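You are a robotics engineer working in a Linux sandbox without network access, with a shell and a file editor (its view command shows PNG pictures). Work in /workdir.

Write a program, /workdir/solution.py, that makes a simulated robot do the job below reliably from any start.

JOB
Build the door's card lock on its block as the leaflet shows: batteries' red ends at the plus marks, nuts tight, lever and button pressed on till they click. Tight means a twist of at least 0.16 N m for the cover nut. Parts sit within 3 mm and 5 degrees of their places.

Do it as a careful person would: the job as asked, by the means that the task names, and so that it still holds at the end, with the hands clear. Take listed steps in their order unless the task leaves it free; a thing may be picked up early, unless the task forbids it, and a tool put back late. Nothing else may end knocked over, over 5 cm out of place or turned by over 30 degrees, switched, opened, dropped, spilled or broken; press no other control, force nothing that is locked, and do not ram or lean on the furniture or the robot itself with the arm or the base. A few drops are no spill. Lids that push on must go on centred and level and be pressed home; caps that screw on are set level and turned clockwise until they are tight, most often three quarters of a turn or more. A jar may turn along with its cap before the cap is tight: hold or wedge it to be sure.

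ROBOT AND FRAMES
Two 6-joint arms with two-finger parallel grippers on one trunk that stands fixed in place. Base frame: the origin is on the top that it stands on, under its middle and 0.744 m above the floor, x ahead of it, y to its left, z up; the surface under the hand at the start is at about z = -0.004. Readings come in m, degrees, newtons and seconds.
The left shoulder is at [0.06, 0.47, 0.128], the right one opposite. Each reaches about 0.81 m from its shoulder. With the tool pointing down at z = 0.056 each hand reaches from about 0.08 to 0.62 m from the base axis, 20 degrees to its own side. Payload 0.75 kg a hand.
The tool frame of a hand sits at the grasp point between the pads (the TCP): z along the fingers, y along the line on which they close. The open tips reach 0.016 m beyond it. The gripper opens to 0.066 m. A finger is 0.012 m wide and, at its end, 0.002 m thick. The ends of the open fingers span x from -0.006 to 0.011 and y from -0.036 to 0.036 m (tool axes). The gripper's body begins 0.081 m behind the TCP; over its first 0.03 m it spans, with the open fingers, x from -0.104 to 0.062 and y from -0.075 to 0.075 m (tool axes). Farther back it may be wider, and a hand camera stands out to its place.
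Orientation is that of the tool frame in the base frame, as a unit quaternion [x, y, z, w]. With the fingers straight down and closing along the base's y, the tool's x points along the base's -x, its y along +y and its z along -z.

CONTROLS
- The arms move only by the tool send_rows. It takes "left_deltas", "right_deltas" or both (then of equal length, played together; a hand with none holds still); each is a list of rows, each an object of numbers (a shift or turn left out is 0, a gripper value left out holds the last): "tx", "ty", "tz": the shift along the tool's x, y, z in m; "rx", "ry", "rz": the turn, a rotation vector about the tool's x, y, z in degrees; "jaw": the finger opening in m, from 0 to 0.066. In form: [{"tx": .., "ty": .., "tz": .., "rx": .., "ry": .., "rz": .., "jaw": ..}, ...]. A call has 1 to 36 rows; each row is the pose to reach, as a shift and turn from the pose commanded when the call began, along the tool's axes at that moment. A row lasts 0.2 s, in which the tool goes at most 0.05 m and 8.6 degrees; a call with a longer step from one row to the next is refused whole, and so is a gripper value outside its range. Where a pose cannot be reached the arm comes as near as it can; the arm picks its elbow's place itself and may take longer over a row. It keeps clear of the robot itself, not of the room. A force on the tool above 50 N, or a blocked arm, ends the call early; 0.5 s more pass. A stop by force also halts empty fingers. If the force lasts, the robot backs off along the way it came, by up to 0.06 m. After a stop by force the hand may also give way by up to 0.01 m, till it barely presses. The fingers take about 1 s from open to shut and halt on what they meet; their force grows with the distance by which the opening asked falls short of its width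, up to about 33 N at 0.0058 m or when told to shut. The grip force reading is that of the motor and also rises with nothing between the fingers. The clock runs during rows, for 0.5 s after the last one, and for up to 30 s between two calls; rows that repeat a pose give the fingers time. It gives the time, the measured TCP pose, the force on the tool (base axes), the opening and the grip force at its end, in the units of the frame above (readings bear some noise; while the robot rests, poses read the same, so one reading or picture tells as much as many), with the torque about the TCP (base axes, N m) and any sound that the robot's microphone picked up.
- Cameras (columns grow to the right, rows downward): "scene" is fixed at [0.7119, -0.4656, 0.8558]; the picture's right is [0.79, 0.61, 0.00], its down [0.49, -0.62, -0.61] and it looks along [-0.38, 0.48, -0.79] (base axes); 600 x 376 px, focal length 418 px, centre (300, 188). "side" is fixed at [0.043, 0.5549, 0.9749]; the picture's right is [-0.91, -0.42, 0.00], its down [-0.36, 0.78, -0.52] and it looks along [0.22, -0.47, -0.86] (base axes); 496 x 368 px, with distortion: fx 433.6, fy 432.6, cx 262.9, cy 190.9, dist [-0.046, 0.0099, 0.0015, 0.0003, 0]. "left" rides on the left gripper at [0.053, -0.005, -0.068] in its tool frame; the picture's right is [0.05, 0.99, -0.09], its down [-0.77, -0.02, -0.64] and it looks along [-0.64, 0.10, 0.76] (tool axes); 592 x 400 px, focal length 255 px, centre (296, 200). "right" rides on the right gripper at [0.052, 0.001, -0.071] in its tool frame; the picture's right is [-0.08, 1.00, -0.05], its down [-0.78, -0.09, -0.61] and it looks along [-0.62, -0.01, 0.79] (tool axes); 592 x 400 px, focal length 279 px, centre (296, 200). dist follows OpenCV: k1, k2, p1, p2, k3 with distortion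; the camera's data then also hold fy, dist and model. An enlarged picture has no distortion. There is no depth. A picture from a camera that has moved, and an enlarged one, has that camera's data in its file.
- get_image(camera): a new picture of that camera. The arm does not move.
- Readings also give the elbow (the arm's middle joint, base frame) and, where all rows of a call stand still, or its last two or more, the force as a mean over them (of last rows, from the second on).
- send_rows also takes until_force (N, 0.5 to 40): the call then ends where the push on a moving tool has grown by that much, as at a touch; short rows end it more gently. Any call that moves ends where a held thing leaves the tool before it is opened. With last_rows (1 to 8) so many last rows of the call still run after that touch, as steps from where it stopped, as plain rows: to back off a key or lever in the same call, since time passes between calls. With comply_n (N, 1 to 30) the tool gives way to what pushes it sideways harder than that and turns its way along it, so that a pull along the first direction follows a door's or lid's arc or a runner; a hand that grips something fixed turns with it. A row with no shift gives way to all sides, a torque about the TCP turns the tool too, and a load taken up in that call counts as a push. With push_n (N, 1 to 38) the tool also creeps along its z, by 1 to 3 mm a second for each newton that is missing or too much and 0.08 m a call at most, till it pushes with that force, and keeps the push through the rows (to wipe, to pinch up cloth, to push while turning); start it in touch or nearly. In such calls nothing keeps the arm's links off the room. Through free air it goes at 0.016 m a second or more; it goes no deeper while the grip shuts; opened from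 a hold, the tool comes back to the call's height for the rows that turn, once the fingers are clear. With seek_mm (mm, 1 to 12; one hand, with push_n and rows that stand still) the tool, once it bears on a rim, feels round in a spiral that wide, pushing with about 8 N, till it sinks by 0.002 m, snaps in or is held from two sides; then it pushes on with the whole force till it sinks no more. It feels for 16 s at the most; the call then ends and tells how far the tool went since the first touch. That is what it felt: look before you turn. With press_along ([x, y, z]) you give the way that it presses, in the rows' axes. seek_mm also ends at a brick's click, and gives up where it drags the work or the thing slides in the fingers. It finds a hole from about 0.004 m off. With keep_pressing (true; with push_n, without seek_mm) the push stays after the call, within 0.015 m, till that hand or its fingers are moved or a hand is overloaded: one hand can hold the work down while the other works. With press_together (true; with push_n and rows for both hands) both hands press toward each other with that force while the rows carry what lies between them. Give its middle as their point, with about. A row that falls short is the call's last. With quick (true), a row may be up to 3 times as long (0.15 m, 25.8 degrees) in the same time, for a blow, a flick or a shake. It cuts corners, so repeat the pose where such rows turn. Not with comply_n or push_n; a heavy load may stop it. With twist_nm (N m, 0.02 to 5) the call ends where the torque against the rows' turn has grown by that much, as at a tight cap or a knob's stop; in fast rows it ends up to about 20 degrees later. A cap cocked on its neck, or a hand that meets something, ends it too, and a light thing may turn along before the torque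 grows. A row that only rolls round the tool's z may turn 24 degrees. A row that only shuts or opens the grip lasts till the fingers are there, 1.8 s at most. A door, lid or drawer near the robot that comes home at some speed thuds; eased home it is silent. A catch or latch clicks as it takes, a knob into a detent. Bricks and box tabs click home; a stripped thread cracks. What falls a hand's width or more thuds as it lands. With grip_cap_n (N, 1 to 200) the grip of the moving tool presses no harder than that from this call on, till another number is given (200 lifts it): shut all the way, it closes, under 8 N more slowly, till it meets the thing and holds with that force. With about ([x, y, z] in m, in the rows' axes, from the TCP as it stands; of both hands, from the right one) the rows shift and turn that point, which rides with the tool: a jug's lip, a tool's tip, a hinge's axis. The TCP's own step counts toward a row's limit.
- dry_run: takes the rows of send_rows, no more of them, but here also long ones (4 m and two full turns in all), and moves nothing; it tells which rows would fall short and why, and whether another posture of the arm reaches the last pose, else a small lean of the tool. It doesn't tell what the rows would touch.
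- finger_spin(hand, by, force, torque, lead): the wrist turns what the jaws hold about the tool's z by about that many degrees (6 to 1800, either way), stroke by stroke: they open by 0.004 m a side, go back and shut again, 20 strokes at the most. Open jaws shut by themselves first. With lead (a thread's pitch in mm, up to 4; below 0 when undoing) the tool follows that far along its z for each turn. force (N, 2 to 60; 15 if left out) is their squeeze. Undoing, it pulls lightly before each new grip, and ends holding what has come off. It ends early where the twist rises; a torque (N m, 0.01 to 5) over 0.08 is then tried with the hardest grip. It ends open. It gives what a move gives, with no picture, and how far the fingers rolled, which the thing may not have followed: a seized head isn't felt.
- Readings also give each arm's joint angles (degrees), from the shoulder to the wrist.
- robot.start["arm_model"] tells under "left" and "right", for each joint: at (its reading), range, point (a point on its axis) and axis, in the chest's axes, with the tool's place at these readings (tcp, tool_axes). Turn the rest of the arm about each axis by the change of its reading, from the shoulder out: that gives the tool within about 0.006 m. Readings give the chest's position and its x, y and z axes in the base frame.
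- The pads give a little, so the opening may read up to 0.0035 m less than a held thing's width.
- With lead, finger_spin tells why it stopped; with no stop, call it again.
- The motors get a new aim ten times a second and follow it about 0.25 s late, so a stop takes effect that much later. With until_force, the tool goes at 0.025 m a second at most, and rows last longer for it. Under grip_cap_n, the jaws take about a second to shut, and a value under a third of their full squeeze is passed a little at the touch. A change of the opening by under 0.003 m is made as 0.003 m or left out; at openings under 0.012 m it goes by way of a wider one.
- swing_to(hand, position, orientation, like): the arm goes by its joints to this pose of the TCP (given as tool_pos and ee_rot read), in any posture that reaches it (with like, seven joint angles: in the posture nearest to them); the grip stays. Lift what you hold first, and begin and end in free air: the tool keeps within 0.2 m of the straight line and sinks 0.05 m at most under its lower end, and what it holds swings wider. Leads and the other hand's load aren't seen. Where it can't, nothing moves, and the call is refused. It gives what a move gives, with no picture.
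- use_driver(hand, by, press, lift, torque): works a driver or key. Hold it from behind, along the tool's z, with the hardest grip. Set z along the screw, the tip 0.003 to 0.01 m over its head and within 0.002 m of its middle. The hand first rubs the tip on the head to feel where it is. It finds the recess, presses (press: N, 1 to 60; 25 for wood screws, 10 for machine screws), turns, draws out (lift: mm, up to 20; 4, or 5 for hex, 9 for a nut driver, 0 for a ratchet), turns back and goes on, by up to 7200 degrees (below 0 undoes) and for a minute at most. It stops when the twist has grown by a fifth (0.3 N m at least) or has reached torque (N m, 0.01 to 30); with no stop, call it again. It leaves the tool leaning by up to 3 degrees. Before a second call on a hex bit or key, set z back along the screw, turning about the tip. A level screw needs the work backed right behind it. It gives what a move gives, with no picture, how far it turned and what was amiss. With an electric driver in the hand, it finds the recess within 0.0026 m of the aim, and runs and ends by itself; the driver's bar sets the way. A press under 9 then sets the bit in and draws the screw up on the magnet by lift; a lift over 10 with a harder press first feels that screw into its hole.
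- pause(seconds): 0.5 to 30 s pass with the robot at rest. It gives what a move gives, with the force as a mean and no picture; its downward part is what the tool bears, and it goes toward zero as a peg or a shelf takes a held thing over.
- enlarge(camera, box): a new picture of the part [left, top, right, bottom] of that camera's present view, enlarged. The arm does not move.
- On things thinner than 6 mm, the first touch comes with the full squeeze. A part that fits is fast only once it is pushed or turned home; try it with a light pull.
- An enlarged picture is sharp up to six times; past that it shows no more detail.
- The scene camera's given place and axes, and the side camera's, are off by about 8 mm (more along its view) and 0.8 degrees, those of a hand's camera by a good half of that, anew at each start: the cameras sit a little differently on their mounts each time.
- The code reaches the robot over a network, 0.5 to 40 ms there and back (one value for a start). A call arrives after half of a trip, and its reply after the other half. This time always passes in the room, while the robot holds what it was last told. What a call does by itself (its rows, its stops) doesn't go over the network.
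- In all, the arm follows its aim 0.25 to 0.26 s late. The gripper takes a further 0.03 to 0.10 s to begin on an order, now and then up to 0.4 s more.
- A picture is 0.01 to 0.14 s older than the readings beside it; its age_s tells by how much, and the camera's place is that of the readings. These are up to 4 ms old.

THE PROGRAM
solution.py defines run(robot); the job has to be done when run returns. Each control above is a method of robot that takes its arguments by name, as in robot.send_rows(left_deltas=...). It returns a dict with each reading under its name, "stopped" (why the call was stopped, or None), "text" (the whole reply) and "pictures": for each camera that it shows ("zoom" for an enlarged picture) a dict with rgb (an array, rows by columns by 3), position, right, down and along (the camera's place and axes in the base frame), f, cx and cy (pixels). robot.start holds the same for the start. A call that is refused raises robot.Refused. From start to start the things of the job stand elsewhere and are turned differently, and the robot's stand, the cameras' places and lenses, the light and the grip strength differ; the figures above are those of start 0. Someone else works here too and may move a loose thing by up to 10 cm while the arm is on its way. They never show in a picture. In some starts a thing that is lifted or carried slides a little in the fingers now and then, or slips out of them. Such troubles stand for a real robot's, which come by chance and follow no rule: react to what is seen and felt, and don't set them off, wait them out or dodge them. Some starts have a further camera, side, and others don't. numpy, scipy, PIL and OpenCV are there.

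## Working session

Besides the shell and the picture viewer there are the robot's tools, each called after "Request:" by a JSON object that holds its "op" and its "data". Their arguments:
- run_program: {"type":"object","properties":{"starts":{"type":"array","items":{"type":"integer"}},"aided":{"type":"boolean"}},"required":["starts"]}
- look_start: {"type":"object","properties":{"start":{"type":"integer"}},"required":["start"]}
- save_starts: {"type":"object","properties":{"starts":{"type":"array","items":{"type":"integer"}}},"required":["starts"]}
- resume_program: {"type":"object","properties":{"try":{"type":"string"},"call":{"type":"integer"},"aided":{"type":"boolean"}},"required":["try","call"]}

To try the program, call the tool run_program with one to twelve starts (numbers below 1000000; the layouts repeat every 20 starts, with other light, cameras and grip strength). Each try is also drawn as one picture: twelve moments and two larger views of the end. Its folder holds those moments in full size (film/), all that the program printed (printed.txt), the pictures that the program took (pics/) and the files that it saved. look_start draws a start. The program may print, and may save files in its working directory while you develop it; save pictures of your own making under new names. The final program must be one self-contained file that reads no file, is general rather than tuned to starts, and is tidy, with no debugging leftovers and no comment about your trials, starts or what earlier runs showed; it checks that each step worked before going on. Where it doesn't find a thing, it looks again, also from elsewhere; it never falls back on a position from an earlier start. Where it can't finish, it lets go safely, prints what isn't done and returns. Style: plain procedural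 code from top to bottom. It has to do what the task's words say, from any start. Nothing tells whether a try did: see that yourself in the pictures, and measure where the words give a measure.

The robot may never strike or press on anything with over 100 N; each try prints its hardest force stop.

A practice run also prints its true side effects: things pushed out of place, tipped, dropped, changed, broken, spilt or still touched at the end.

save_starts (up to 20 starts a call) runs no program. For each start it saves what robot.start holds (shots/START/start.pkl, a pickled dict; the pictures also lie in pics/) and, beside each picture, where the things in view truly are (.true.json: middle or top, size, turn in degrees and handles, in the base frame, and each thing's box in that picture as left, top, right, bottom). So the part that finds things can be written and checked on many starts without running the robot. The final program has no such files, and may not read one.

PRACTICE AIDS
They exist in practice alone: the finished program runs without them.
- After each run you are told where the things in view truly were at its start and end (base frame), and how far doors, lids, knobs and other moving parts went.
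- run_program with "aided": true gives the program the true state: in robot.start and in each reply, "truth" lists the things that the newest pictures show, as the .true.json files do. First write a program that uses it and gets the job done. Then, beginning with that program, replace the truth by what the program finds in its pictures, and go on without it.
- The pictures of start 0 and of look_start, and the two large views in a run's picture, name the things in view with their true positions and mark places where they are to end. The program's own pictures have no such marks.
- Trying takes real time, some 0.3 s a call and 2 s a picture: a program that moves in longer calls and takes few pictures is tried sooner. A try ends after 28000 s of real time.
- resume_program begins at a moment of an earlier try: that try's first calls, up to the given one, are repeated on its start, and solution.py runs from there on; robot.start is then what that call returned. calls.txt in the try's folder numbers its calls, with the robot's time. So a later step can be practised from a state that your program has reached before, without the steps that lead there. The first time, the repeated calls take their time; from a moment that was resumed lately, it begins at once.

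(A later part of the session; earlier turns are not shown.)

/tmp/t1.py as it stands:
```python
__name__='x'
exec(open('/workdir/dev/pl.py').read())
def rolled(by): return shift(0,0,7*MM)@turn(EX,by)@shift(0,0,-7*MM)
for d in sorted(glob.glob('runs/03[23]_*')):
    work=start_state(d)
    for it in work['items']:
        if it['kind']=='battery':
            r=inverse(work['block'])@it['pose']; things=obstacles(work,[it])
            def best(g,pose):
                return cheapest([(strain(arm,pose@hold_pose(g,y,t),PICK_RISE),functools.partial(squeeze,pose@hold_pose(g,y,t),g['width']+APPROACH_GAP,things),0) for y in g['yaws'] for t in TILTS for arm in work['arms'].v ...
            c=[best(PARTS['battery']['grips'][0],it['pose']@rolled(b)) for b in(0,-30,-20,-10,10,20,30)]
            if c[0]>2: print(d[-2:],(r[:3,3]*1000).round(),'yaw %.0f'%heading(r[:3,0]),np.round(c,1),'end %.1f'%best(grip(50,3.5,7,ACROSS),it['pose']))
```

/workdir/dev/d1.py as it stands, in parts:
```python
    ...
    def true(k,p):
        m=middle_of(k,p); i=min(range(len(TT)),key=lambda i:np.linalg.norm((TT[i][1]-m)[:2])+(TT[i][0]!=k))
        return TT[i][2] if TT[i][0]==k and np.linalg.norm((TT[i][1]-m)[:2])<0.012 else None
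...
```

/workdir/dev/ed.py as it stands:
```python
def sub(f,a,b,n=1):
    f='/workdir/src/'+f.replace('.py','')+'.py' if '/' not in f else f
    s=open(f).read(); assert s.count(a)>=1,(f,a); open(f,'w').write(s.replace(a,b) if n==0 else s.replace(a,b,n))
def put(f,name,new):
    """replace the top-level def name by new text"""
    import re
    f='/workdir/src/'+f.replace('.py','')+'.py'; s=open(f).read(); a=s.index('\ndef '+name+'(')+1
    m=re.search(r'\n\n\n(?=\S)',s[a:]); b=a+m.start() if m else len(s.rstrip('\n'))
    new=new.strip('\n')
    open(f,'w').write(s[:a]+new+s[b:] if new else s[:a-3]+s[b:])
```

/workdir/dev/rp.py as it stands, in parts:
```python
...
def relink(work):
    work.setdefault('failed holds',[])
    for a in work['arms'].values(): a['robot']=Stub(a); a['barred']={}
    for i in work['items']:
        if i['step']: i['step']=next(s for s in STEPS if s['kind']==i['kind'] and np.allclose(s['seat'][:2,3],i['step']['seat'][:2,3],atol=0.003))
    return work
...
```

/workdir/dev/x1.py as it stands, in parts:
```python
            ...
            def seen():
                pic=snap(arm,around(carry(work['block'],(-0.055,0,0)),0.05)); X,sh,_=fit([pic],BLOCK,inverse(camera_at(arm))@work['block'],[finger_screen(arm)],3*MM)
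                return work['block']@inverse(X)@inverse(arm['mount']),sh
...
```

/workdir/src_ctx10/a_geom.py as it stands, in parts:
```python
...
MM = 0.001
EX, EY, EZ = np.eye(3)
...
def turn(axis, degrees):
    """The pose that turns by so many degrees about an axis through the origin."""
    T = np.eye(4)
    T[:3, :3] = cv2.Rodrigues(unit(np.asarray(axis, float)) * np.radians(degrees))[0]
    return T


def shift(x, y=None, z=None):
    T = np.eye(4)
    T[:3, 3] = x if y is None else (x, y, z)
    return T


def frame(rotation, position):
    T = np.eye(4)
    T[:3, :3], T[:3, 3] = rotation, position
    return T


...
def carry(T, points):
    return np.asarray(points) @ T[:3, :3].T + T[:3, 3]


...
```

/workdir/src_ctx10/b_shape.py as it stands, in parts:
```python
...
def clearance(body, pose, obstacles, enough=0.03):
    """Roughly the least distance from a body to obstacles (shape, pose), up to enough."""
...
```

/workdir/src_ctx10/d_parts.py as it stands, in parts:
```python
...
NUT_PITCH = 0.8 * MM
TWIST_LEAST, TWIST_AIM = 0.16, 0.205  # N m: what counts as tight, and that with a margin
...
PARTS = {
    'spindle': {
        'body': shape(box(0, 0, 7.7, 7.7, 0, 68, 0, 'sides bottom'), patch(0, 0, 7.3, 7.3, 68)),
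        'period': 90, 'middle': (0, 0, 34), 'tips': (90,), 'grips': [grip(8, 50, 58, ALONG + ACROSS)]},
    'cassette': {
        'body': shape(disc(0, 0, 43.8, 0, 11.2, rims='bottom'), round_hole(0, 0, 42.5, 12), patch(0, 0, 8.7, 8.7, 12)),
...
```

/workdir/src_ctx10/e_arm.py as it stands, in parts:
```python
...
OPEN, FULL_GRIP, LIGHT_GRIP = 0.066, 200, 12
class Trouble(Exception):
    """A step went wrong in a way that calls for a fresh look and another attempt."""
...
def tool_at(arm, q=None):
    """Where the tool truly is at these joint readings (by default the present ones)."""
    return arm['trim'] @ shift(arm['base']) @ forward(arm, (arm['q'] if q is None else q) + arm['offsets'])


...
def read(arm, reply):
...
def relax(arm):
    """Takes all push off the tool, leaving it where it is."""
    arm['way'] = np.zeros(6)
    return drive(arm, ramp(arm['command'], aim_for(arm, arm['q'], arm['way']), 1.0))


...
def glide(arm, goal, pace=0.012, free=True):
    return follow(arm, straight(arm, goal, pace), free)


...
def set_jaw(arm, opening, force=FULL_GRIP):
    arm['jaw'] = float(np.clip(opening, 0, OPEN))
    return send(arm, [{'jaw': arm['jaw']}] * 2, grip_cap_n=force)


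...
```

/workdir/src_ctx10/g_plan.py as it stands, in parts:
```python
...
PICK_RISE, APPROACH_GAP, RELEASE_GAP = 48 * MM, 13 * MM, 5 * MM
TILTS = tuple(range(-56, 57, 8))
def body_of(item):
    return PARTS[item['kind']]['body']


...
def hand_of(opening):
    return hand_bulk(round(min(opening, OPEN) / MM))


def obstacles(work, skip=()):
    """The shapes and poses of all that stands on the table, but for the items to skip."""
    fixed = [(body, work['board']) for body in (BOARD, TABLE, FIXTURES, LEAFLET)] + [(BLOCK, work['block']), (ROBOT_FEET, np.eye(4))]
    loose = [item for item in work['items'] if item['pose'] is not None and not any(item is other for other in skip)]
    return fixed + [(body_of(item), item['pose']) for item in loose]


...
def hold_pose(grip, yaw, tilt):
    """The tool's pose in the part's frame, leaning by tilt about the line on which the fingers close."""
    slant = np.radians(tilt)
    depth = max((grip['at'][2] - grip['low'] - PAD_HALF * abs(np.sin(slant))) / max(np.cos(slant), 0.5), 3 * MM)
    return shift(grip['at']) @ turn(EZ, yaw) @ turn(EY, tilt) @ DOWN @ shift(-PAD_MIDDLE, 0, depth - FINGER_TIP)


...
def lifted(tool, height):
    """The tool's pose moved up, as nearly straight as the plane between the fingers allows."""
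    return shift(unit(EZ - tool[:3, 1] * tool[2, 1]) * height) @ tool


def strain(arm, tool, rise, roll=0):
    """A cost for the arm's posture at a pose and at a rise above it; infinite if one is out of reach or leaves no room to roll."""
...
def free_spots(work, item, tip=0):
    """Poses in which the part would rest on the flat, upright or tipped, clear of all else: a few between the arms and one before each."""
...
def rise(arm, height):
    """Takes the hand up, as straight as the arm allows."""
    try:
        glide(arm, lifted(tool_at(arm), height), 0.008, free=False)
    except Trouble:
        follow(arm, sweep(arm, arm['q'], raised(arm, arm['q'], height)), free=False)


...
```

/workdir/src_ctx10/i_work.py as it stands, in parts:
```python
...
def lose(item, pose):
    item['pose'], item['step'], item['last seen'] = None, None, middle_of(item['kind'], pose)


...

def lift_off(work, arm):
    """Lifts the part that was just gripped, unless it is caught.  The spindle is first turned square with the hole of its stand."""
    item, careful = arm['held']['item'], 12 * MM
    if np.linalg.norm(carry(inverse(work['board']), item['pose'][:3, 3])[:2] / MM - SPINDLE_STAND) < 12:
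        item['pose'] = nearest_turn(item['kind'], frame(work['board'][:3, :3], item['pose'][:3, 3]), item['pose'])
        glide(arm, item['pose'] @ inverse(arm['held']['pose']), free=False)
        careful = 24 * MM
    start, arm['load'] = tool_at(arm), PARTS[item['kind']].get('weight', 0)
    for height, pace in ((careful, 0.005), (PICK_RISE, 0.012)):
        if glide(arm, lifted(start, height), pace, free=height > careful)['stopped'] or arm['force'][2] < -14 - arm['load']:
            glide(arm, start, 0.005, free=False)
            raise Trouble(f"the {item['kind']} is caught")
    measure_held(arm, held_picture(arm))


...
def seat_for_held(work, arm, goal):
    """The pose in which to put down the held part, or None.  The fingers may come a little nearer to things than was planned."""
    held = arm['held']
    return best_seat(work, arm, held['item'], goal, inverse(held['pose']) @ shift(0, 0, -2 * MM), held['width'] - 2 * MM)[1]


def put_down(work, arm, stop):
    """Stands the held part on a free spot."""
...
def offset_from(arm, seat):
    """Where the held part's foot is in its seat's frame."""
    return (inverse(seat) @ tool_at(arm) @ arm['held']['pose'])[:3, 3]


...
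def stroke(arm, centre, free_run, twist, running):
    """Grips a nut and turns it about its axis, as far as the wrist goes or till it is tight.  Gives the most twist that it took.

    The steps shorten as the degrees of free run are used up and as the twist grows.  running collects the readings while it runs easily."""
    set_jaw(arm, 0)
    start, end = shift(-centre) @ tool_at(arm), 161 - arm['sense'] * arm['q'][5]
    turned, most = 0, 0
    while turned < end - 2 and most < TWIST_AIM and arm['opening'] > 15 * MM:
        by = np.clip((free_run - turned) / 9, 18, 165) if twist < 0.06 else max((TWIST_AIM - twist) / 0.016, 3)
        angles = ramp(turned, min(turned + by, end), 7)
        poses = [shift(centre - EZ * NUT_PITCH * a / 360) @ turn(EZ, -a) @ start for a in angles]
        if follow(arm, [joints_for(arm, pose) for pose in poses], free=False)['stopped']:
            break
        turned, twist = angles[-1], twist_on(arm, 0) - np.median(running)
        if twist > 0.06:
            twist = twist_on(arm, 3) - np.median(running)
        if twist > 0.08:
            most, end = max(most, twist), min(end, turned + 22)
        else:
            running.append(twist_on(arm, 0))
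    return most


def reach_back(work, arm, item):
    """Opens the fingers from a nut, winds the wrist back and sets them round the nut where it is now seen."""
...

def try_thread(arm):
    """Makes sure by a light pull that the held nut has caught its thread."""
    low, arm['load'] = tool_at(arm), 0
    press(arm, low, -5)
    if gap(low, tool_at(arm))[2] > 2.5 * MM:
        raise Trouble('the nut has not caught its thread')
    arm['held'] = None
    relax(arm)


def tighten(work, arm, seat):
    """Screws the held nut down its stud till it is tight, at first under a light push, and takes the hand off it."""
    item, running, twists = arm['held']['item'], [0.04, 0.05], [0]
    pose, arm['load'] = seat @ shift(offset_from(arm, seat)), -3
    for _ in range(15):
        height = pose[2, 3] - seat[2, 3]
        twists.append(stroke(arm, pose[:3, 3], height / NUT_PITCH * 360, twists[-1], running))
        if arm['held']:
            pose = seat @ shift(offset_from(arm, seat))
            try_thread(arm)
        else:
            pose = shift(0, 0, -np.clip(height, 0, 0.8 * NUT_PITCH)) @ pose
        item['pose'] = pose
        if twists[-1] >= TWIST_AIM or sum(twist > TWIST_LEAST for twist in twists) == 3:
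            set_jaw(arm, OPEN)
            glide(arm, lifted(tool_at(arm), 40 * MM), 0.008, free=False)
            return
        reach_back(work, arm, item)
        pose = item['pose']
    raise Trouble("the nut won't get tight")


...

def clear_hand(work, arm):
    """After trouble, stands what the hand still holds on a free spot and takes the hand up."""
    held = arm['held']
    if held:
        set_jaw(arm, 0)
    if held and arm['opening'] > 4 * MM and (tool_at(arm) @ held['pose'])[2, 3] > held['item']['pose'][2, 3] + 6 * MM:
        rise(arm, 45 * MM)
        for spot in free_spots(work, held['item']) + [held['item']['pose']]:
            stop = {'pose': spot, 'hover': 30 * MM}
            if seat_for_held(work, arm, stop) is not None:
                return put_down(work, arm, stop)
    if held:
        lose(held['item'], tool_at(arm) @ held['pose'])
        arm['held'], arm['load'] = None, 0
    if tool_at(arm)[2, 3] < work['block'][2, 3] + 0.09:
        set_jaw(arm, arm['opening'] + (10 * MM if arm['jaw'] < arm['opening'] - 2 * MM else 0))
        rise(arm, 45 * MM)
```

```bash
cd /workdir && cat > /tmp/e.py <<'E'
exec(open('/workdir/dev/ed.py').read())
s=open('/workdir/src/i_work.py').read()
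a=s.index('def try_thread'); b=s.index('def tighten')
open('/workdir/src/i_work.py','w').write(s[:a]+s[b:])
put('i_work','tighten','''def tighten(work, arm, seat):
    """Screws the held nut down its stud till it is tight, at first under a light push, and takes the hand off it."""
    item, in_hand, running, twists = arm['held']['item'], arm['held']['pose'], [0.04, 0.05], [0]
    item['pose'], arm['held'], arm['load'] = seat @ shift(offset_from(arm, seat)), None, -3
    for _ in range(15):
        height = item['pose'][2, 3] - seat[2, 3]
        twists.append(stroke(arm, item['pose'][:3, 3], height / NUT_PITCH * 360, twists[-1], running))
        if arm['load']:
            item['pose'], arm['load'] = frame(seat[:3, :3], (tool_at(arm) @ in_hand)[:3, 3]), 0
            relax(arm)
        else:
            item['pose'] = shift(0, 0, -np.clip(height, 0, 0.8 * NUT_PITCH)) @ item['pose']
        if twists[-1] >= TWIST_AIM or sum(twist > TWIST_LEAST for twist in twists) == 3:
            set_jaw(arm, OPEN)
            glide(arm, lifted(tool_at(arm), 40 * MM), 0.008, free=False)
            return
        reach_back(work, arm, item)
    raise Trouble("the nut won't get tight")
''')
sub('i_work',"if twist < 0.06 else max((TWIST_AIM","if max(twist, most) < 0.06 else max((TWIST_AIM")
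sub('i_work',"min(end, turned + 22)","min(end, turned + 60)")
sub('i_work','''def lift_off(work, arm):''','''def held_down(arm):
    return arm['force'][2] < -14 - arm['load']


def lift_off(work, arm):''')
sub('i_work',"['stopped'] or arm['force'][2] < -14 - arm['load']:","['stopped'] or held_down(arm):")
put('i_work','clear_hand','''def clear_hand(work, arm):
    """After trouble, stands what the hand still holds on a free spot, unless it is caught, and takes the hand up."""
    held = arm['held']
    if held:
        set_jaw(arm, 0)
    start = tool_at(arm)
    if held and arm['opening'] > 4 * MM and (start @ held['pose'])[2, 3] > held['item']['pose'][2, 3] + 6 * MM:
        rise(arm, 45 * MM)
        for spot in () if held_down(arm) else free_spots(work, held['item']) + [held['item']['pose']]:
            stop = {'pose': spot, 'hover': 30 * MM}
            if seat_for_held(work, arm, stop) is not None:
                return put_down(work, arm, stop)
        glide(arm, start, 0.005, free=False)
    if held:
        lose(held['item'], tool_at(arm) @ held['pose'])
        arm['held'], arm['load'] = None, 0
    if tool_at(arm)[2, 3] < work['block'][2, 3] + 0.09:
        set_jaw(arm, arm['opening'] + (10 * MM if arm['jaw'] < arm['opening'] - 2 * MM else 0))
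        rise(arm, 45 * MM)
''')
E
python3 /tmp/e.py; cat src/h_find.py
```

```text
# ---------------------------------------------------------------- finding the loose parts

SURVEY = ((0.14, 0.25, -10, 0), (0.25, 0.25, 3, 0), (0.37, 0.25, 12, 0), (0.51, 0.25, 25, 0),
          (0.32, 0.42, 12, -50), (0.2, 0.1, 22, -75), (0.42, 0.08, 30, -50), (0.5, 0.45, 20, 0))


def survey_pose(arm, spot, slant, yaw):
    """The tool's pose that has a spot in the middle of the camera's free half, looking along a heading at a slant from straight down."""
    facing = turn(EZ, yaw) @ turn(EY, -slant - 19) @ frame(np.column_stack([EY, EX, -EZ]), (0, 0, 0))
    return shift(spot) @ facing @ shift(0, 0.107, -0.312) @ inverse(arm['mount'])


def squared(kind, pose):
    """The same pose, with a round part's free turn chosen so that its y axis lies level."""
    if kind == 'battery':
        side = unit(np.cross(EZ, pose[:3, 0]))
        upright = np.column_stack([pose[:3, 0], side, np.cross(pose[:3, 0], side)])
        return frame(upright, middle_of(kind, pose)) @ shift(-np.array(PARTS[kind]['middle']) * MM)
    if PARTS[kind]['period'] == 0 and pose[2, 2] < 0.98:
        return pose @ turn(EZ, wrap(heading(pose[2, :2]), 180))
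    return pose


def nearest_turn(kind, pose, like):
    """Of the poses that look the same as this one, that which is nearest to another."""
    period, apart = PARTS[kind]['period'], heading((inverse(pose) @ like)[:2, 0])
    return pose @ turn(EZ, period * round(apart / period) if period else apart)


def postures(work, kind, spot):
    """The poses in which a part can rest with its middle over a spot."""
    part, turns = PARTS[kind], []
    for rest, period in [(np.eye(4), part['period'])] + [(turn(EX, by), 360) for by in part.get('tips', ())]:
        turns += [turn(EZ, yaw) @ rest for yaw in np.arange(0, period or 1, np.clip(0.25 / part['body']['radius'], 3, 15))]
    inside = on_board(work, spot + np.array([0 * EX, EX, EY]) * MM)
    if -part['body']['radius'] - 10 * MM < inside[0] < 12 * MM:
        edge = np.cross(np.r_[inside[1:] - inside[0], 0], EZ)
        turns += [turn(edge, by) @ rest for by in part.get('overhangs', ()) for rest in turns if rest[2, 2] > 0.999]
    return [rested(work, kind, shift(spot) @ rest @ shift(-np.array(part['middle']) * MM)) for rest in turns]


def screens_for(work, arm, spot, skip):
    """What may hide a spot from the hand's camera, with poses in the camera's frame."""
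    camera = camera_at(arm)
    sight = np.linspace(spot, camera[:3, 3], 12)
    near = [(body, pose) for body, pose in obstacles(work, skip)
            if body is not BOARD and body is not TABLE and outside(carry(inverse(pose), sight), body).min() < 0.07]
    return [finger_screen(arm)] + [(body, inverse(camera) @ pose, 0.0) for body, pose in near]


def settled(work, kind, pose):
    """The pose in which a part comes to rest from about this one, or None if it would fall far over."""
    points, middle = carry(pose, PARTS[kind]['body']['points']), middle_of(kind, pose)
    ground = np.full(len(points), work['board'][2, 3] + TABLE_TOP * MM)
    for body, place in ((BOARD, work['board']), (BLOCK, work['block']), (FIXTURES, work['board']))[:2 if kind == 'spindle' else 3]:
        for planes in body['planes']:
            top = place[2, 3] + planes[planes[:, 2].argmax(), 3]
            over = outside(carry(inverse(place), points), {'planes': planes[None, planes[:, 2] == 0]}) < 0
            ground = np.where(over & (points[:, 2] > top - 6 * MM), np.maximum(ground, top), ground)
    levers = np.c_[np.ones(len(points)), points[:, :2] - middle[:2]]
    lowest = linprog([1, 0, 0], -levers / MM, (points[:, 2] - ground) / MM, bounds=[(-0.01, 0.01), (-0.2, 0.2), (-0.2, 0.2)])
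    if not lowest.success or np.abs(lowest.x[1:]).max() > 0.199:
        return None
    rise, slope_x, slope_y = lowest.x
    return shift(middle + rise * EZ) @ lean(EZ, np.array([-slope_x, -slope_y, 1])) @ shift(-middle) @ pose


def hue_at(picture, pixels):
    """The names of the hues at some pixels; 'glare' where the picture is burnt out."""
    hues, tones = (sample(picture[key], pixels[None])[0] for key in ('hues', 'tones'))
    nearest = np.linalg.norm(hues[:, None] - np.array(list(HUES.values())), axis=2).argmin(1)
    return np.where(tones.min(1) > 0.6 * picture['tones'][::8, ::8].max(), 'glare', np.array(list(HUES))[nearest])


def paint_share(picture, kind, seen):
    """How well a part at this pose (camera frame) has its colours, from 0 to 1."""
    names = [(hue_at(picture, project(picture, carry(seen, points))), hue) for hue, points in PAINT[kind]]
    return np.mean([min(1.5 * np.mean(found == hue) + 0.9 * np.mean(found == 'glare'), 1) for found, hue in names])


def socket_share(picture, kind, seen):
    """How well the end that faces the camera bears out which way round a part with a blind hole is, from 0 to 1."""
    facing = seen[:3, 2] @ unit(seen[:3, 3])
    if 'socket' not in PARTS[kind] or abs(facing) < 0.25:
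        return 1.0
    size, height = PARTS[kind]['socket']
    circle = ring(0, 0, size, 0 if facing > 0 else height)[:, :3]
    inner, outer = sample(picture['tones'], project(picture, carry(seen, [circle * (by, by, 1) for by in (0.55, 1.6)]))).sum(2)
    hole = np.clip((np.mean(inner < 0.6 * outer) - 0.6) / 0.25, 0, 1)
    return hole if facing > 0 else 1 - hole


def likeness(picture, kind, seen, screens):
    """A score up to 1 for how well a picture shows a part's edges, colours and ends at this pose (camera frame)."""
    looks = min(paint_share(picture, kind, seen), socket_share(picture, kind, seen))
    return support(picture, PARTS[kind]['body'], seen, screens) * (0.4 + 0.6 * looks)


def fit_loose(picture, kind, pose, camera, screens, reach, tilt):
    """Fits a part that rests at about this pose (base frame), give or take a tilt.  Gives its pose and a score up to 1."""
    body, seen = PARTS[kind]['body'], inverse(camera) @ pose
    seen = fit([picture], body, seen, screens, reach, stiffness(10, 1.5, 15, tilt, camera[2, :3], seen[:3, :3] @ body['middle']))[0]
    return squared(kind, camera @ seen), likeness(picture, kind, seen, screens)


def look_for(work, picture, camera, kind, spot, radius, screens):
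    """The best fit of a part within a radius of a spot, rather upright than tipped: its pose and score."""
    poses, eye = postures(work, kind, spot), inverse(camera)
    ground = eye @ shift(middle_of(kind, poses[0]))
    cell = max(0.8 * MM, PARTS[kind]['body']['radius'] / 60, ground[2, 3] / picture['f'], radius / 40)
    by_tilt, fits = {}, []
    for match, pose in search(picture, PARTS[kind]['body'], [eye @ pose for pose in poses], ground, radius, cell, screens, None):
        by_tilt.setdefault(round(angle(pose[:3, 2], eye[:3, 2])), []).append((match, pose))
    for tries in by_tilt.values():
        for _, pose in sorted(tries[:10], key=lambda t: -t[0] * (0.4 + 0.6 * paint_share(picture, kind, t[1])))[:3]:
            fits.append(fit_loose(picture, kind, rested(work, kind, camera @ pose), camera, screens, max(3 * MM, 2 * cell), 5))
    return max(fits, key=lambda f: f[1] * (1 if f[0][2, 2] > 0.7 else 0.88), default=(None, 0))


def at_height(eye, points, height):
    """Where the sight lines to some points pass a height."""
    return eye + (points - eye) * (height - eye[2]) / (points[..., 2:] - eye[2])


def behind(eye, points, body, pose, margin):
    return hidden(carry(inverse(pose), points), carry(inverse(pose), eye), body, margin)


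def new_view(work, arm, picture):
    """A picture with those of its edges that nothing known accounts for, as points on the board's plane with their grain."""
    camera, field = camera_at(arm), grain(picture['tones'], np.ones((1, 1)))
    rows, columns = 2 * np.array(np.nonzero(np.linalg.norm(field[::2, ::2], axis=2) > 0.4))
    sights = np.c_[(np.c_[columns, rows] - picture['centre']) / picture['f'], np.ones(len(rows))]
    eye, fingers = camera[:3, 3], (finger_screen(arm)[0], tool_at(arm))
    points = at_height(eye, carry(camera, sights), work['board'][2, 3] + BOARD_TOP * MM)
    stray = (np.abs(points[:, :2] - (0.36, 0)) < (0.33, 0.6)).all(1)
    stray &= (on_board(work, points) > 7 * MM) | ~behind(eye, points, BOARD, work['board'], 4 * MM)
    cramped = (np.abs(rows / len(field) - 0.5) > 0.42) | (np.abs(sights[:, 0]) > 0.85) | behind(eye, points, *fingers, 7 * MM)
    view = {'picture': picture, 'arm': dict(arm), 'eye': eye, 'points': points, 'stray': stray, 'sightings': [], 'tried': {},
            'grain': field[rows, columns] @ (1, 1j), 'worth': np.where(cramped, 0.25, 1)}
    for body, pose in [fingers] + obstacles(work)[2:]:
        account_for(view, body, pose, (12 if body is ROBOT_FEET else 2 if body is fingers[0] else 5) * MM)
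    return view


def account_for(view, body, pose, margin):
    stray = view['stray']
    stray[stray] = ~behind(view['eye'], view['points'][stray], body, pose, margin)


def busiest(view, tried):
    """The untried point round which stray edges crowd the most in more than one direction, and how much they do."""
    points, grains, worth = (view[key][view['stray']] for key in ('points', 'grain', 'worth'))
    if len(points) < 8:
        return 0, None
    near = cKDTree(points[::4]).sparse_distance_matrix(cKDTree(points), 14 * MM, output_type='coo_matrix').astype(bool).tocsr()
    crowd = (near @ np.abs(grains) - np.abs(near @ grains)) * worth[::4]
    for point in tried:
        crowd *= np.linalg.norm(points[::4] - point, axis=1) > 22 * MM
    return crowd.max(), points[::4][crowd.argmax()]


def identify(work, view, point, kinds):
    """Which of these kinds of part is seen towards a point on the board's plane: its score, kind and pose."""
    picture, camera, best = view['picture'], camera_at(view['arm']), (0, None, None)
    points, grains = view['points'][view['stray']], view['grain'][view['stray']]
    near = np.linalg.norm(points - point, axis=1) < 24 * MM
    hues = hue_at(picture, project(picture, carry(inverse(camera), point + dots(range(-30, 31, 3), range(-30, 31, 3), 0))))
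    screens = screens_for(work, view['arm'], point, ())
    for kind in kinds:
        body, hue = PARTS[kind]['body'], PAINT[kind][0][0]
        if (hues == hue).sum() >= 2 or hue == 'plain':
            spot = at_height(view['eye'], point, point[2] + PARTS[kind]['middle'][2] * MM)
            pose, score = look_for(work, picture, camera, kind, spot, body['radius'], screens)
            if score > 0.1 and np.linalg.norm((middle_of(kind, pose) - spot)[:2]) > 5 * MM:
                again = look_for(work, picture, camera, kind, middle_of(kind, pose), 10 * MM, screens)
                pose, score = max((pose, score), again, key=lambda f: f[1])
            if score > best[0]:
                own = behind(view['eye'], points, body, pose, 4 * MM)
                crowd = np.abs(grains[own]).sum() - abs(grains[own].sum())
                best = max(best, (score * min(own[near].mean() / 0.8, 1) * min(crowd / 30, 1), kind, pose), key=lambda b: b[0])
    return best


def missing(work):
    return [item for item in work['items'] if item['pose'] is None]


def book(work, views, sighting, strictness=1.0):
    """Takes a sighting for a missing part, if it is good enough and its place is not taken.  Says whether it did."""
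    score, kind, pose = sighting
    item = next((item for item in missing(work) if item['kind'] == kind), None)
    solid = [(body, place) for body, place in obstacles(work)[2:] if body is not FIXTURES or kind != 'spindle']
    if item is None or score < strictness * SURE[kind] or clearance(body_of(item), pose, solid, 0) < -4 * MM:
        return False
    item['pose'], item['measured'] = pose, 0
    for view in views:
        account_for(view, body_of(item), pose, 7 * MM)
    return True


def look_by_stand(work, view):
    """The best fit of the spindle in its stand or beside it: its pose and score."""
    spots = carry(work['board'], dots((0, -21, 21), (0, -21, 21), 0) + np.r_[SPINDLE_STAND, 0] * MM)
    camera, screens = camera_at(view['arm']), screens_for(work, view['arm'], spots[0], ())
    fits = [look_for(work, view['picture'], camera, 'spindle', spot, (12 if beside else 4) * MM, screens) for beside, spot in enumerate(spots)]
    return max(fits, key=lambda f: f[1])


def study_views(work, views, strictness):
    """Books the missing parts that these views show.  The small plain ones, which a bit of another part may mimic, come last."""
    if any(item['kind'] == 'spindle' for item in missing(work)):
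        pose, score = max((look_by_stand(work, view) for view in views if not view['tried']), key=lambda f: f[1], default=(None, 0))
        book(work, views, (score, 'spindle', pose))
    for small in (False, True):
        while kinds := sorted({item['kind'] for item in missing(work) if (item['kind'] in ('spindle', 'nut', 'button')) == small}):
            (crowd, point), view = max(((busiest(view, view['tried'].setdefault(small, [])), view) for view in views), key=lambda pair: pair[0][0])
            if crowd < 10:
                break
            view['tried'][small].append(point)
            view['sightings'].append(identify(work, view, point, kinds))
            book(work, views, view['sightings'][-1])
        for sighting in sorted((sighting for view in views for sighting in view['sightings']), key=lambda sighting: -sighting[0]):
            book(work, views, sighting, strictness)


def reachable_view(arm, spot):
    """A survey pose for a spot that this arm reaches, or None."""
    poses = (survey_pose(arm, spot, slant, yaw * arm['side']) for yaw in (0, -45, -90, 45) for slant in (5, 15, -8, 28))
    return next((pose for pose in poses if joint_room(joints_for(arm, pose)) > 5), None)


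def find_parts(work, last_seen=None):
    """Looks over the table till no part is missing, beginning where one was last seen."""
    stops = [(arm, np.array([x, y * arm['side'], 0]), slant, yaw * arm['side'])
             for some in (SURVEY[:4], SURVEY[4:]) for arm in work['arms'].values() for x, y, slant, yaw in some]
    if last_seen is not None:
        stops.sort(key=lambda stop: np.linalg.norm(stop[1] - last_seen) + (stop[1][1] * last_seen[1] < 0))
    stops = [(arm, survey_pose(arm, *rest)) for arm, *rest in stops]
    if last_seen is not None:
        stops.insert(0, (stops[0][0], reachable_view(stops[0][0], last_seen * (1, 1, 0))))
    views = []
    for count, (arm, pose) in enumerate(stops, 1):
        if pose is None or joint_room(joints_for(arm, pose)) < 0:
            continue
        take_turn(work, arm)
        arm['jaw'] = OPEN
        travel(work, arm, pose)
        views.append(new_view(work, arm, panorama(arm)))
        if last_seen is not None or count >= 8:
            study_views(work, views, 0.7 if count > 2 else 0.85)
        if not missing(work):
            return
    study_views(work, views, 0.5)


def look_from_elsewhere(work, arm, spot):
    """Moves the hand to where it sees a spot from near by, and from another side than now."""
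    things, eye, options = obstacles(work), camera_at(arm)[:3, 3], []
    for pose in (view_pose(arm, spot, yaw, tilt, 0, 0.18) for yaw in range(0, 360, 30) for tilt in (-30, -15, 0)):
        if angle((pose @ arm['mount'])[:3, 3] - spot, eye - spot) > 15:
            effort = strain(arm, pose, 0) + np.abs(joints_for(arm, pose) - arm['q']).max() / 60
            options.append((effort, functools.partial(squeeze, arm, lifted(pose, -12 * MM), OPEN, things), pose))
    pose = cheapest(options)[1]
    if pose is None:
        raise Trouble('there is no place to look from')
    take_turn(work, arm)
    arm['jaw'] = OPEN
    travel(work, arm, pose)


def measure(work, arm, item):
    """Looks at a loose part from where the hand is and updates its pose.  Says whether it is there."""
    kind, camera = item['kind'], camera_at(arm)
    spot = middle_of(kind, item['pose'])
    picture, screens = snap(arm, around(carry(item['pose'], body_of(item)['points']), 12 * MM)), screens_for(work, arm, spot, [item])
    fits = [fit_loose(picture, kind, item['pose'], camera, screens, 2.5 * MM, 3)]
    if fits[0][1] < 0.9 * item['measured'] or not item['measured']:
        fits.append(look_for(work, picture, camera, kind, spot, 15 * MM, screens))
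    if 'socket' in PARTS[kind]:
        flipped = [pose @ shift(0, 0, PARTS[kind]['socket'][1] * MM) @ turn(EY, 180) for pose, score in fits if score]
        fits += [fit_loose(picture, kind, rested(work, kind, pose), camera, screens, 2.5 * MM, 3) for pose in flipped]
    pose, score = max(fits, key=lambda f: f[1] and f[1] * (0.8 if angle(f[0][:3, 2], item['pose'][:3, 2]) > 120 else 1))
    twins = [fit_loose(picture, kind, pose @ turn(EZ, by), camera, screens, 2.5 * MM, 3) for by in PARTS[kind].get('twins', ())]
    pose, score = max([(pose, score)] + [twin for twin in twins if twin[1] > score + 0.05 * item['measured']], key=lambda f: f[1])
    if score < 0.7 * SURE[kind]:
        return False
    at_rest = settled(work, kind, pose)
    if at_rest is not None:
        at_rest, rest_score = fit_loose(picture, kind, at_rest, camera, screens, 2.5 * MM, 0.15)
        pose = at_rest if rest_score > 0.8 * score else pose
    item['pose'], item['measured'] = squared(kind, nearest_turn(kind, pose, item['pose'])), score
    return True
```

```bash
cd /workdir && cat > dev/t2.py <<'E'
exec(open('/workdir/dev/t1.py').read().split("if __name__=='__main__':\n  for d")[0])
f=sorted(glob.glob('runs/041_start116/state_*_9.pkl'))[-1]
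work=relink(pickle.load(open(f,'rb')))
item=[i for i in work['items'] if i['kind']=='battery' and not i['step']][0]
things=obstacles(work,[item]); arm=work['arms']['right']; start=item['pose']; ground=carry(start, body_of(item)['points'])[:, 2].min()
names=['board','table','fix','leaf','block','feet']+[i['kind'] for i in work['items'] if i is not item and i['pose'] is not None]
for grip in PARTS['battery']['grips']:
  for yaw in grip['yaws']:
    for dy,rl in [(0,r) for r in (-30,-20,-10,10,20,30)]+[(d,0) for d in (-45,-30,-15,15,30,45)]:
        row=[]
        for tilt in TILTS:
            h=shift(0,0,.007)@turn(EX,rl)@shift(0,0,-.007)@hold_pose(grip,yaw+dy,tilt)@shift(0,0,-0.002*abs(rl)/20)
            T=start@h
            if strain(arm,T,PICK_RISE)==np.inf: continue
            hand=hand_of(grip['width']+APPROACH_GAP); c=[min(clearance(hand,lifted(T,h),[t],0.007)+(0.001 if h==0 else 0) for h in (0,.006,.02,.045,.08)) for t in things[2:]]
            row.append((round(min(c)*1000),tilt))
        if row and max(row)[0]>-4: print(grip['width'],grip['at'],yaw,dy,rl,[r for r in row if r[0]>-4])
E
python3 dev/t2.py; python3 - <<'E'
import json,glob
for s in range(40):
    f=glob.glob(f'/workdir/shots/{s}/pics/*.true.json'); seen={}
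    for g in f:
        d=json.load(open(g))
        for t in (d if isinstance(d,list) else d.get('things',d.values())):
            if 'batter' in t['name'] and 'holder' not in t['name']: seen[t['name']]=[round(x*1000) for x in t.get('middle',t.get('top'))]
    print(s,[v for v in seen.values() if v[0]>480])
E
```

```text
0.014 [0.   0.   0.01] 0 0 10 [(-3, 24), (3, 32), (7, 40)]
0.014 [0.   0.   0.01] 0 0 20 [(0, 16), (7, 24), (7, 32), (7, 40), (7, 48)]
0.014 [0.   0.   0.01] 0 0 30 [(-2, -8), (0, 0), (3, 8), (7, 16), (7, 24), (7, 32), (7, 40), (7, 48)]
0.014 [0.   0.   0.01] 0 -45 0 [(4, 32), (7, 40), (7, 48), (7, 56)]
0.014 [0.   0.   0.01] 0 -30 0 [(-3, 24), (1, 32), (7, 40), (7, 48), (7, 56)]
0.014 [0.   0.   0.01] 0 -15 0 [(-2, 24), (2, 32), (4, 40), (5, 48)]
0.014 [0.   0.   0.01] 180 0 10 [(7, -40), (1, -32), (-3, -24)]
0.014 [0.   0.   0.01] 180 0 20 [(7, -48), (7, -40), (7, -32), (5, -24)]
0.014 [0.   0.   0.01] 180 0 30 [(7, -48), (7, -40), (7, -32), (7, -24), (7, -16), (1, -8), (0, 0)]
0.014 [0.   0.   0.01] 180 -45 0 [(7, -56), (7, -48), (7, -40), (1, -32), (-3, -24)]
0.014 [0.   0.   0.01] 180 -30 0 [(7, -56), (7, -48), (7, -40), (2, -32), (-1, -24)]
0.014 [0.   0.   0.01] 180 -15 0 [(5, -48), (5, -40), (1, -32)]
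0.05 [0.   0.   0.01] 90 0 10 [(-3, -56), (-3, -48)]
0.05 [0.   0.   0.01] 90 0 20 [(-2, -56), (-2, -48), (-3, -40), (-3, -32)]
0.05 [0.   0.   0.01] 90 0 30 [(-1, -48), (-2, -40), (-2, -32), (-3, -24)]
0.05 [0.   0.   0.01] 90 15 0 [(2, -56), (1, -48), (1, -40)]
0.05 [0.   0.   0.01] 90 30 0 [(7, -56), (7, -48), (7, -40), (-1, -32)]
0.05 [0.   0.   0.01] 90 45 0 [(7, -56), (7, -48), (7, -40), (1, -32), (-3, -24)]
0.05 [0.   0.   0.01] 270 0 10 [(-3, 48), (-3, 56)]
0.05 [0.   0.   0.01] 270 0 20 [(-3, 32), (-3, 40), (-2, 48), (-2, 56)]
0.05 [0.   0.   0.01] 270 0 30 [(-3, 16), (-3, 24), (-2, 32), (-2, 40)]
0.05 [0.   0.   0.01] 270 15 0 [(1, 32), (1, 40), (1, 48), (1, 56)]
0.05 [0.   0.   0.01] 270 30 0 [(6, 32), (7, 40), (7, 48), (7, 56)]
0.05 [0.   0.   0.01] 270 45 0 [(4, 32), (7, 40), (7, 48), (7, 56)]
0.014 [-0.02  0.    0.01] 0 0 10 [(0, 40)]
0.014 [-0.02  0.    0.01] 0 0 20 [(-3, 24), (3, 32), (5, 40), (6, 48)]
0.014 [-0.02  0.    0.01] 0 0 30 [(-3, 8), (0, 16), (3, 24), (5, 32), (5, 40), (6, 48)]
0.014 [-0.02  0.    0.01] 0 -45 0 [(-3, 16), (0, 24), (1, 32), (1, 40), (1, 48), (2, 56)]
0.014 [-0.02  0.    0.01] 0 -30 0 [(-3, 24), (-3, 32), (-3, 40), (-2, 48), (-2, 56)]
0.014 [-0.02  0.    0.01] 0 -15 0 [(-3, 40), (-3, 48), (-3, 56)]
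0.014 [-0.02  0.    0.01] 180 0 10 [(0, -48)]
0.014 [-0.02  0.    0.01] 180 0 20 [(6, -48), (4, -40), (0, -32)]
0.014 [-0.02  0.    0.01] 180 0 30 [(6, -56), (6, -48), (5, -40), (5, -32), (2, -24), (-1, -16)]
0.014 [-0.02  0.    0.01] 180 -45 0 [(2, -56), (1, -48), (1, -40), (1, -32), (1, -24)]
0.014 [-0.02  0.    0.01] 180 -30 0 [(-2, -56), (-2, -48), (-2, -40), (-2, -32)]
0.014 [-0.02  0.    0.01] 180 -15 0 [(-3, -56), (-3, -48), (-3, -40)]
0.014 [0.02 0.   0.01] 0 0 10 [(2, 16), (7, 24), (7, 32)]
0.014 [0.02 0.   0.01] 0 0 20 [(4, 8), (7, 16), (7, 24), (7, 32), (7, 40)]
0.014 [0.02 0.   0.01] 0 0 30 [(-1, -16), (-1, -8), (6, 0), (7, 8), (7, 16), (7, 24), (7, 32), (7, 40), (7, 48)]
0.014 [0.02 0.   0.01] 0 -45 0 [(2, 24), (7, 32), (7, 40), (7, 48), (7, 56)]
0.014 [0.02 0.   0.01] 0 -30 0 [(0, 24), (7, 32), (7, 40), (7, 48), (7, 56)]
0.014 [0.02 0.   0.01] 0 -15 0 [(1, 24), (7, 32)]
0.014 [0.02 0.   0.01] 180 0 10 [(7, -32), (5, -24), (-1, -16)]
0.014 [0.02 0.   0.01] 180 0 20 [(7, -40), (7, -32), (7, -24), (7, -16), (0, -8)]
0.014 [0.02 0.   0.01] 180 0 30 [(7, -48), (7, -40), (7, -32), (7, -24), (7, -16), (7, -8), (2, 0), (-1, 8), (-3, 16)]
0.014 [0.02 0.   0.01] 180 -45 0 [(7, -56), (7, -48), (4, -40)]
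0.014 [0.02 0.   0.01] 180 -30 0 [(7, -56), (7, -48), (5, -40), (0, -32)]
0.014 [0.02 0.   0.01] 180 -15 0 [(2, -32), (0, -24)]Traceback (most recent call last):
  File "<stdin>", line 7, in <module>
TypeError: 'NoneType' object is not iterable
```

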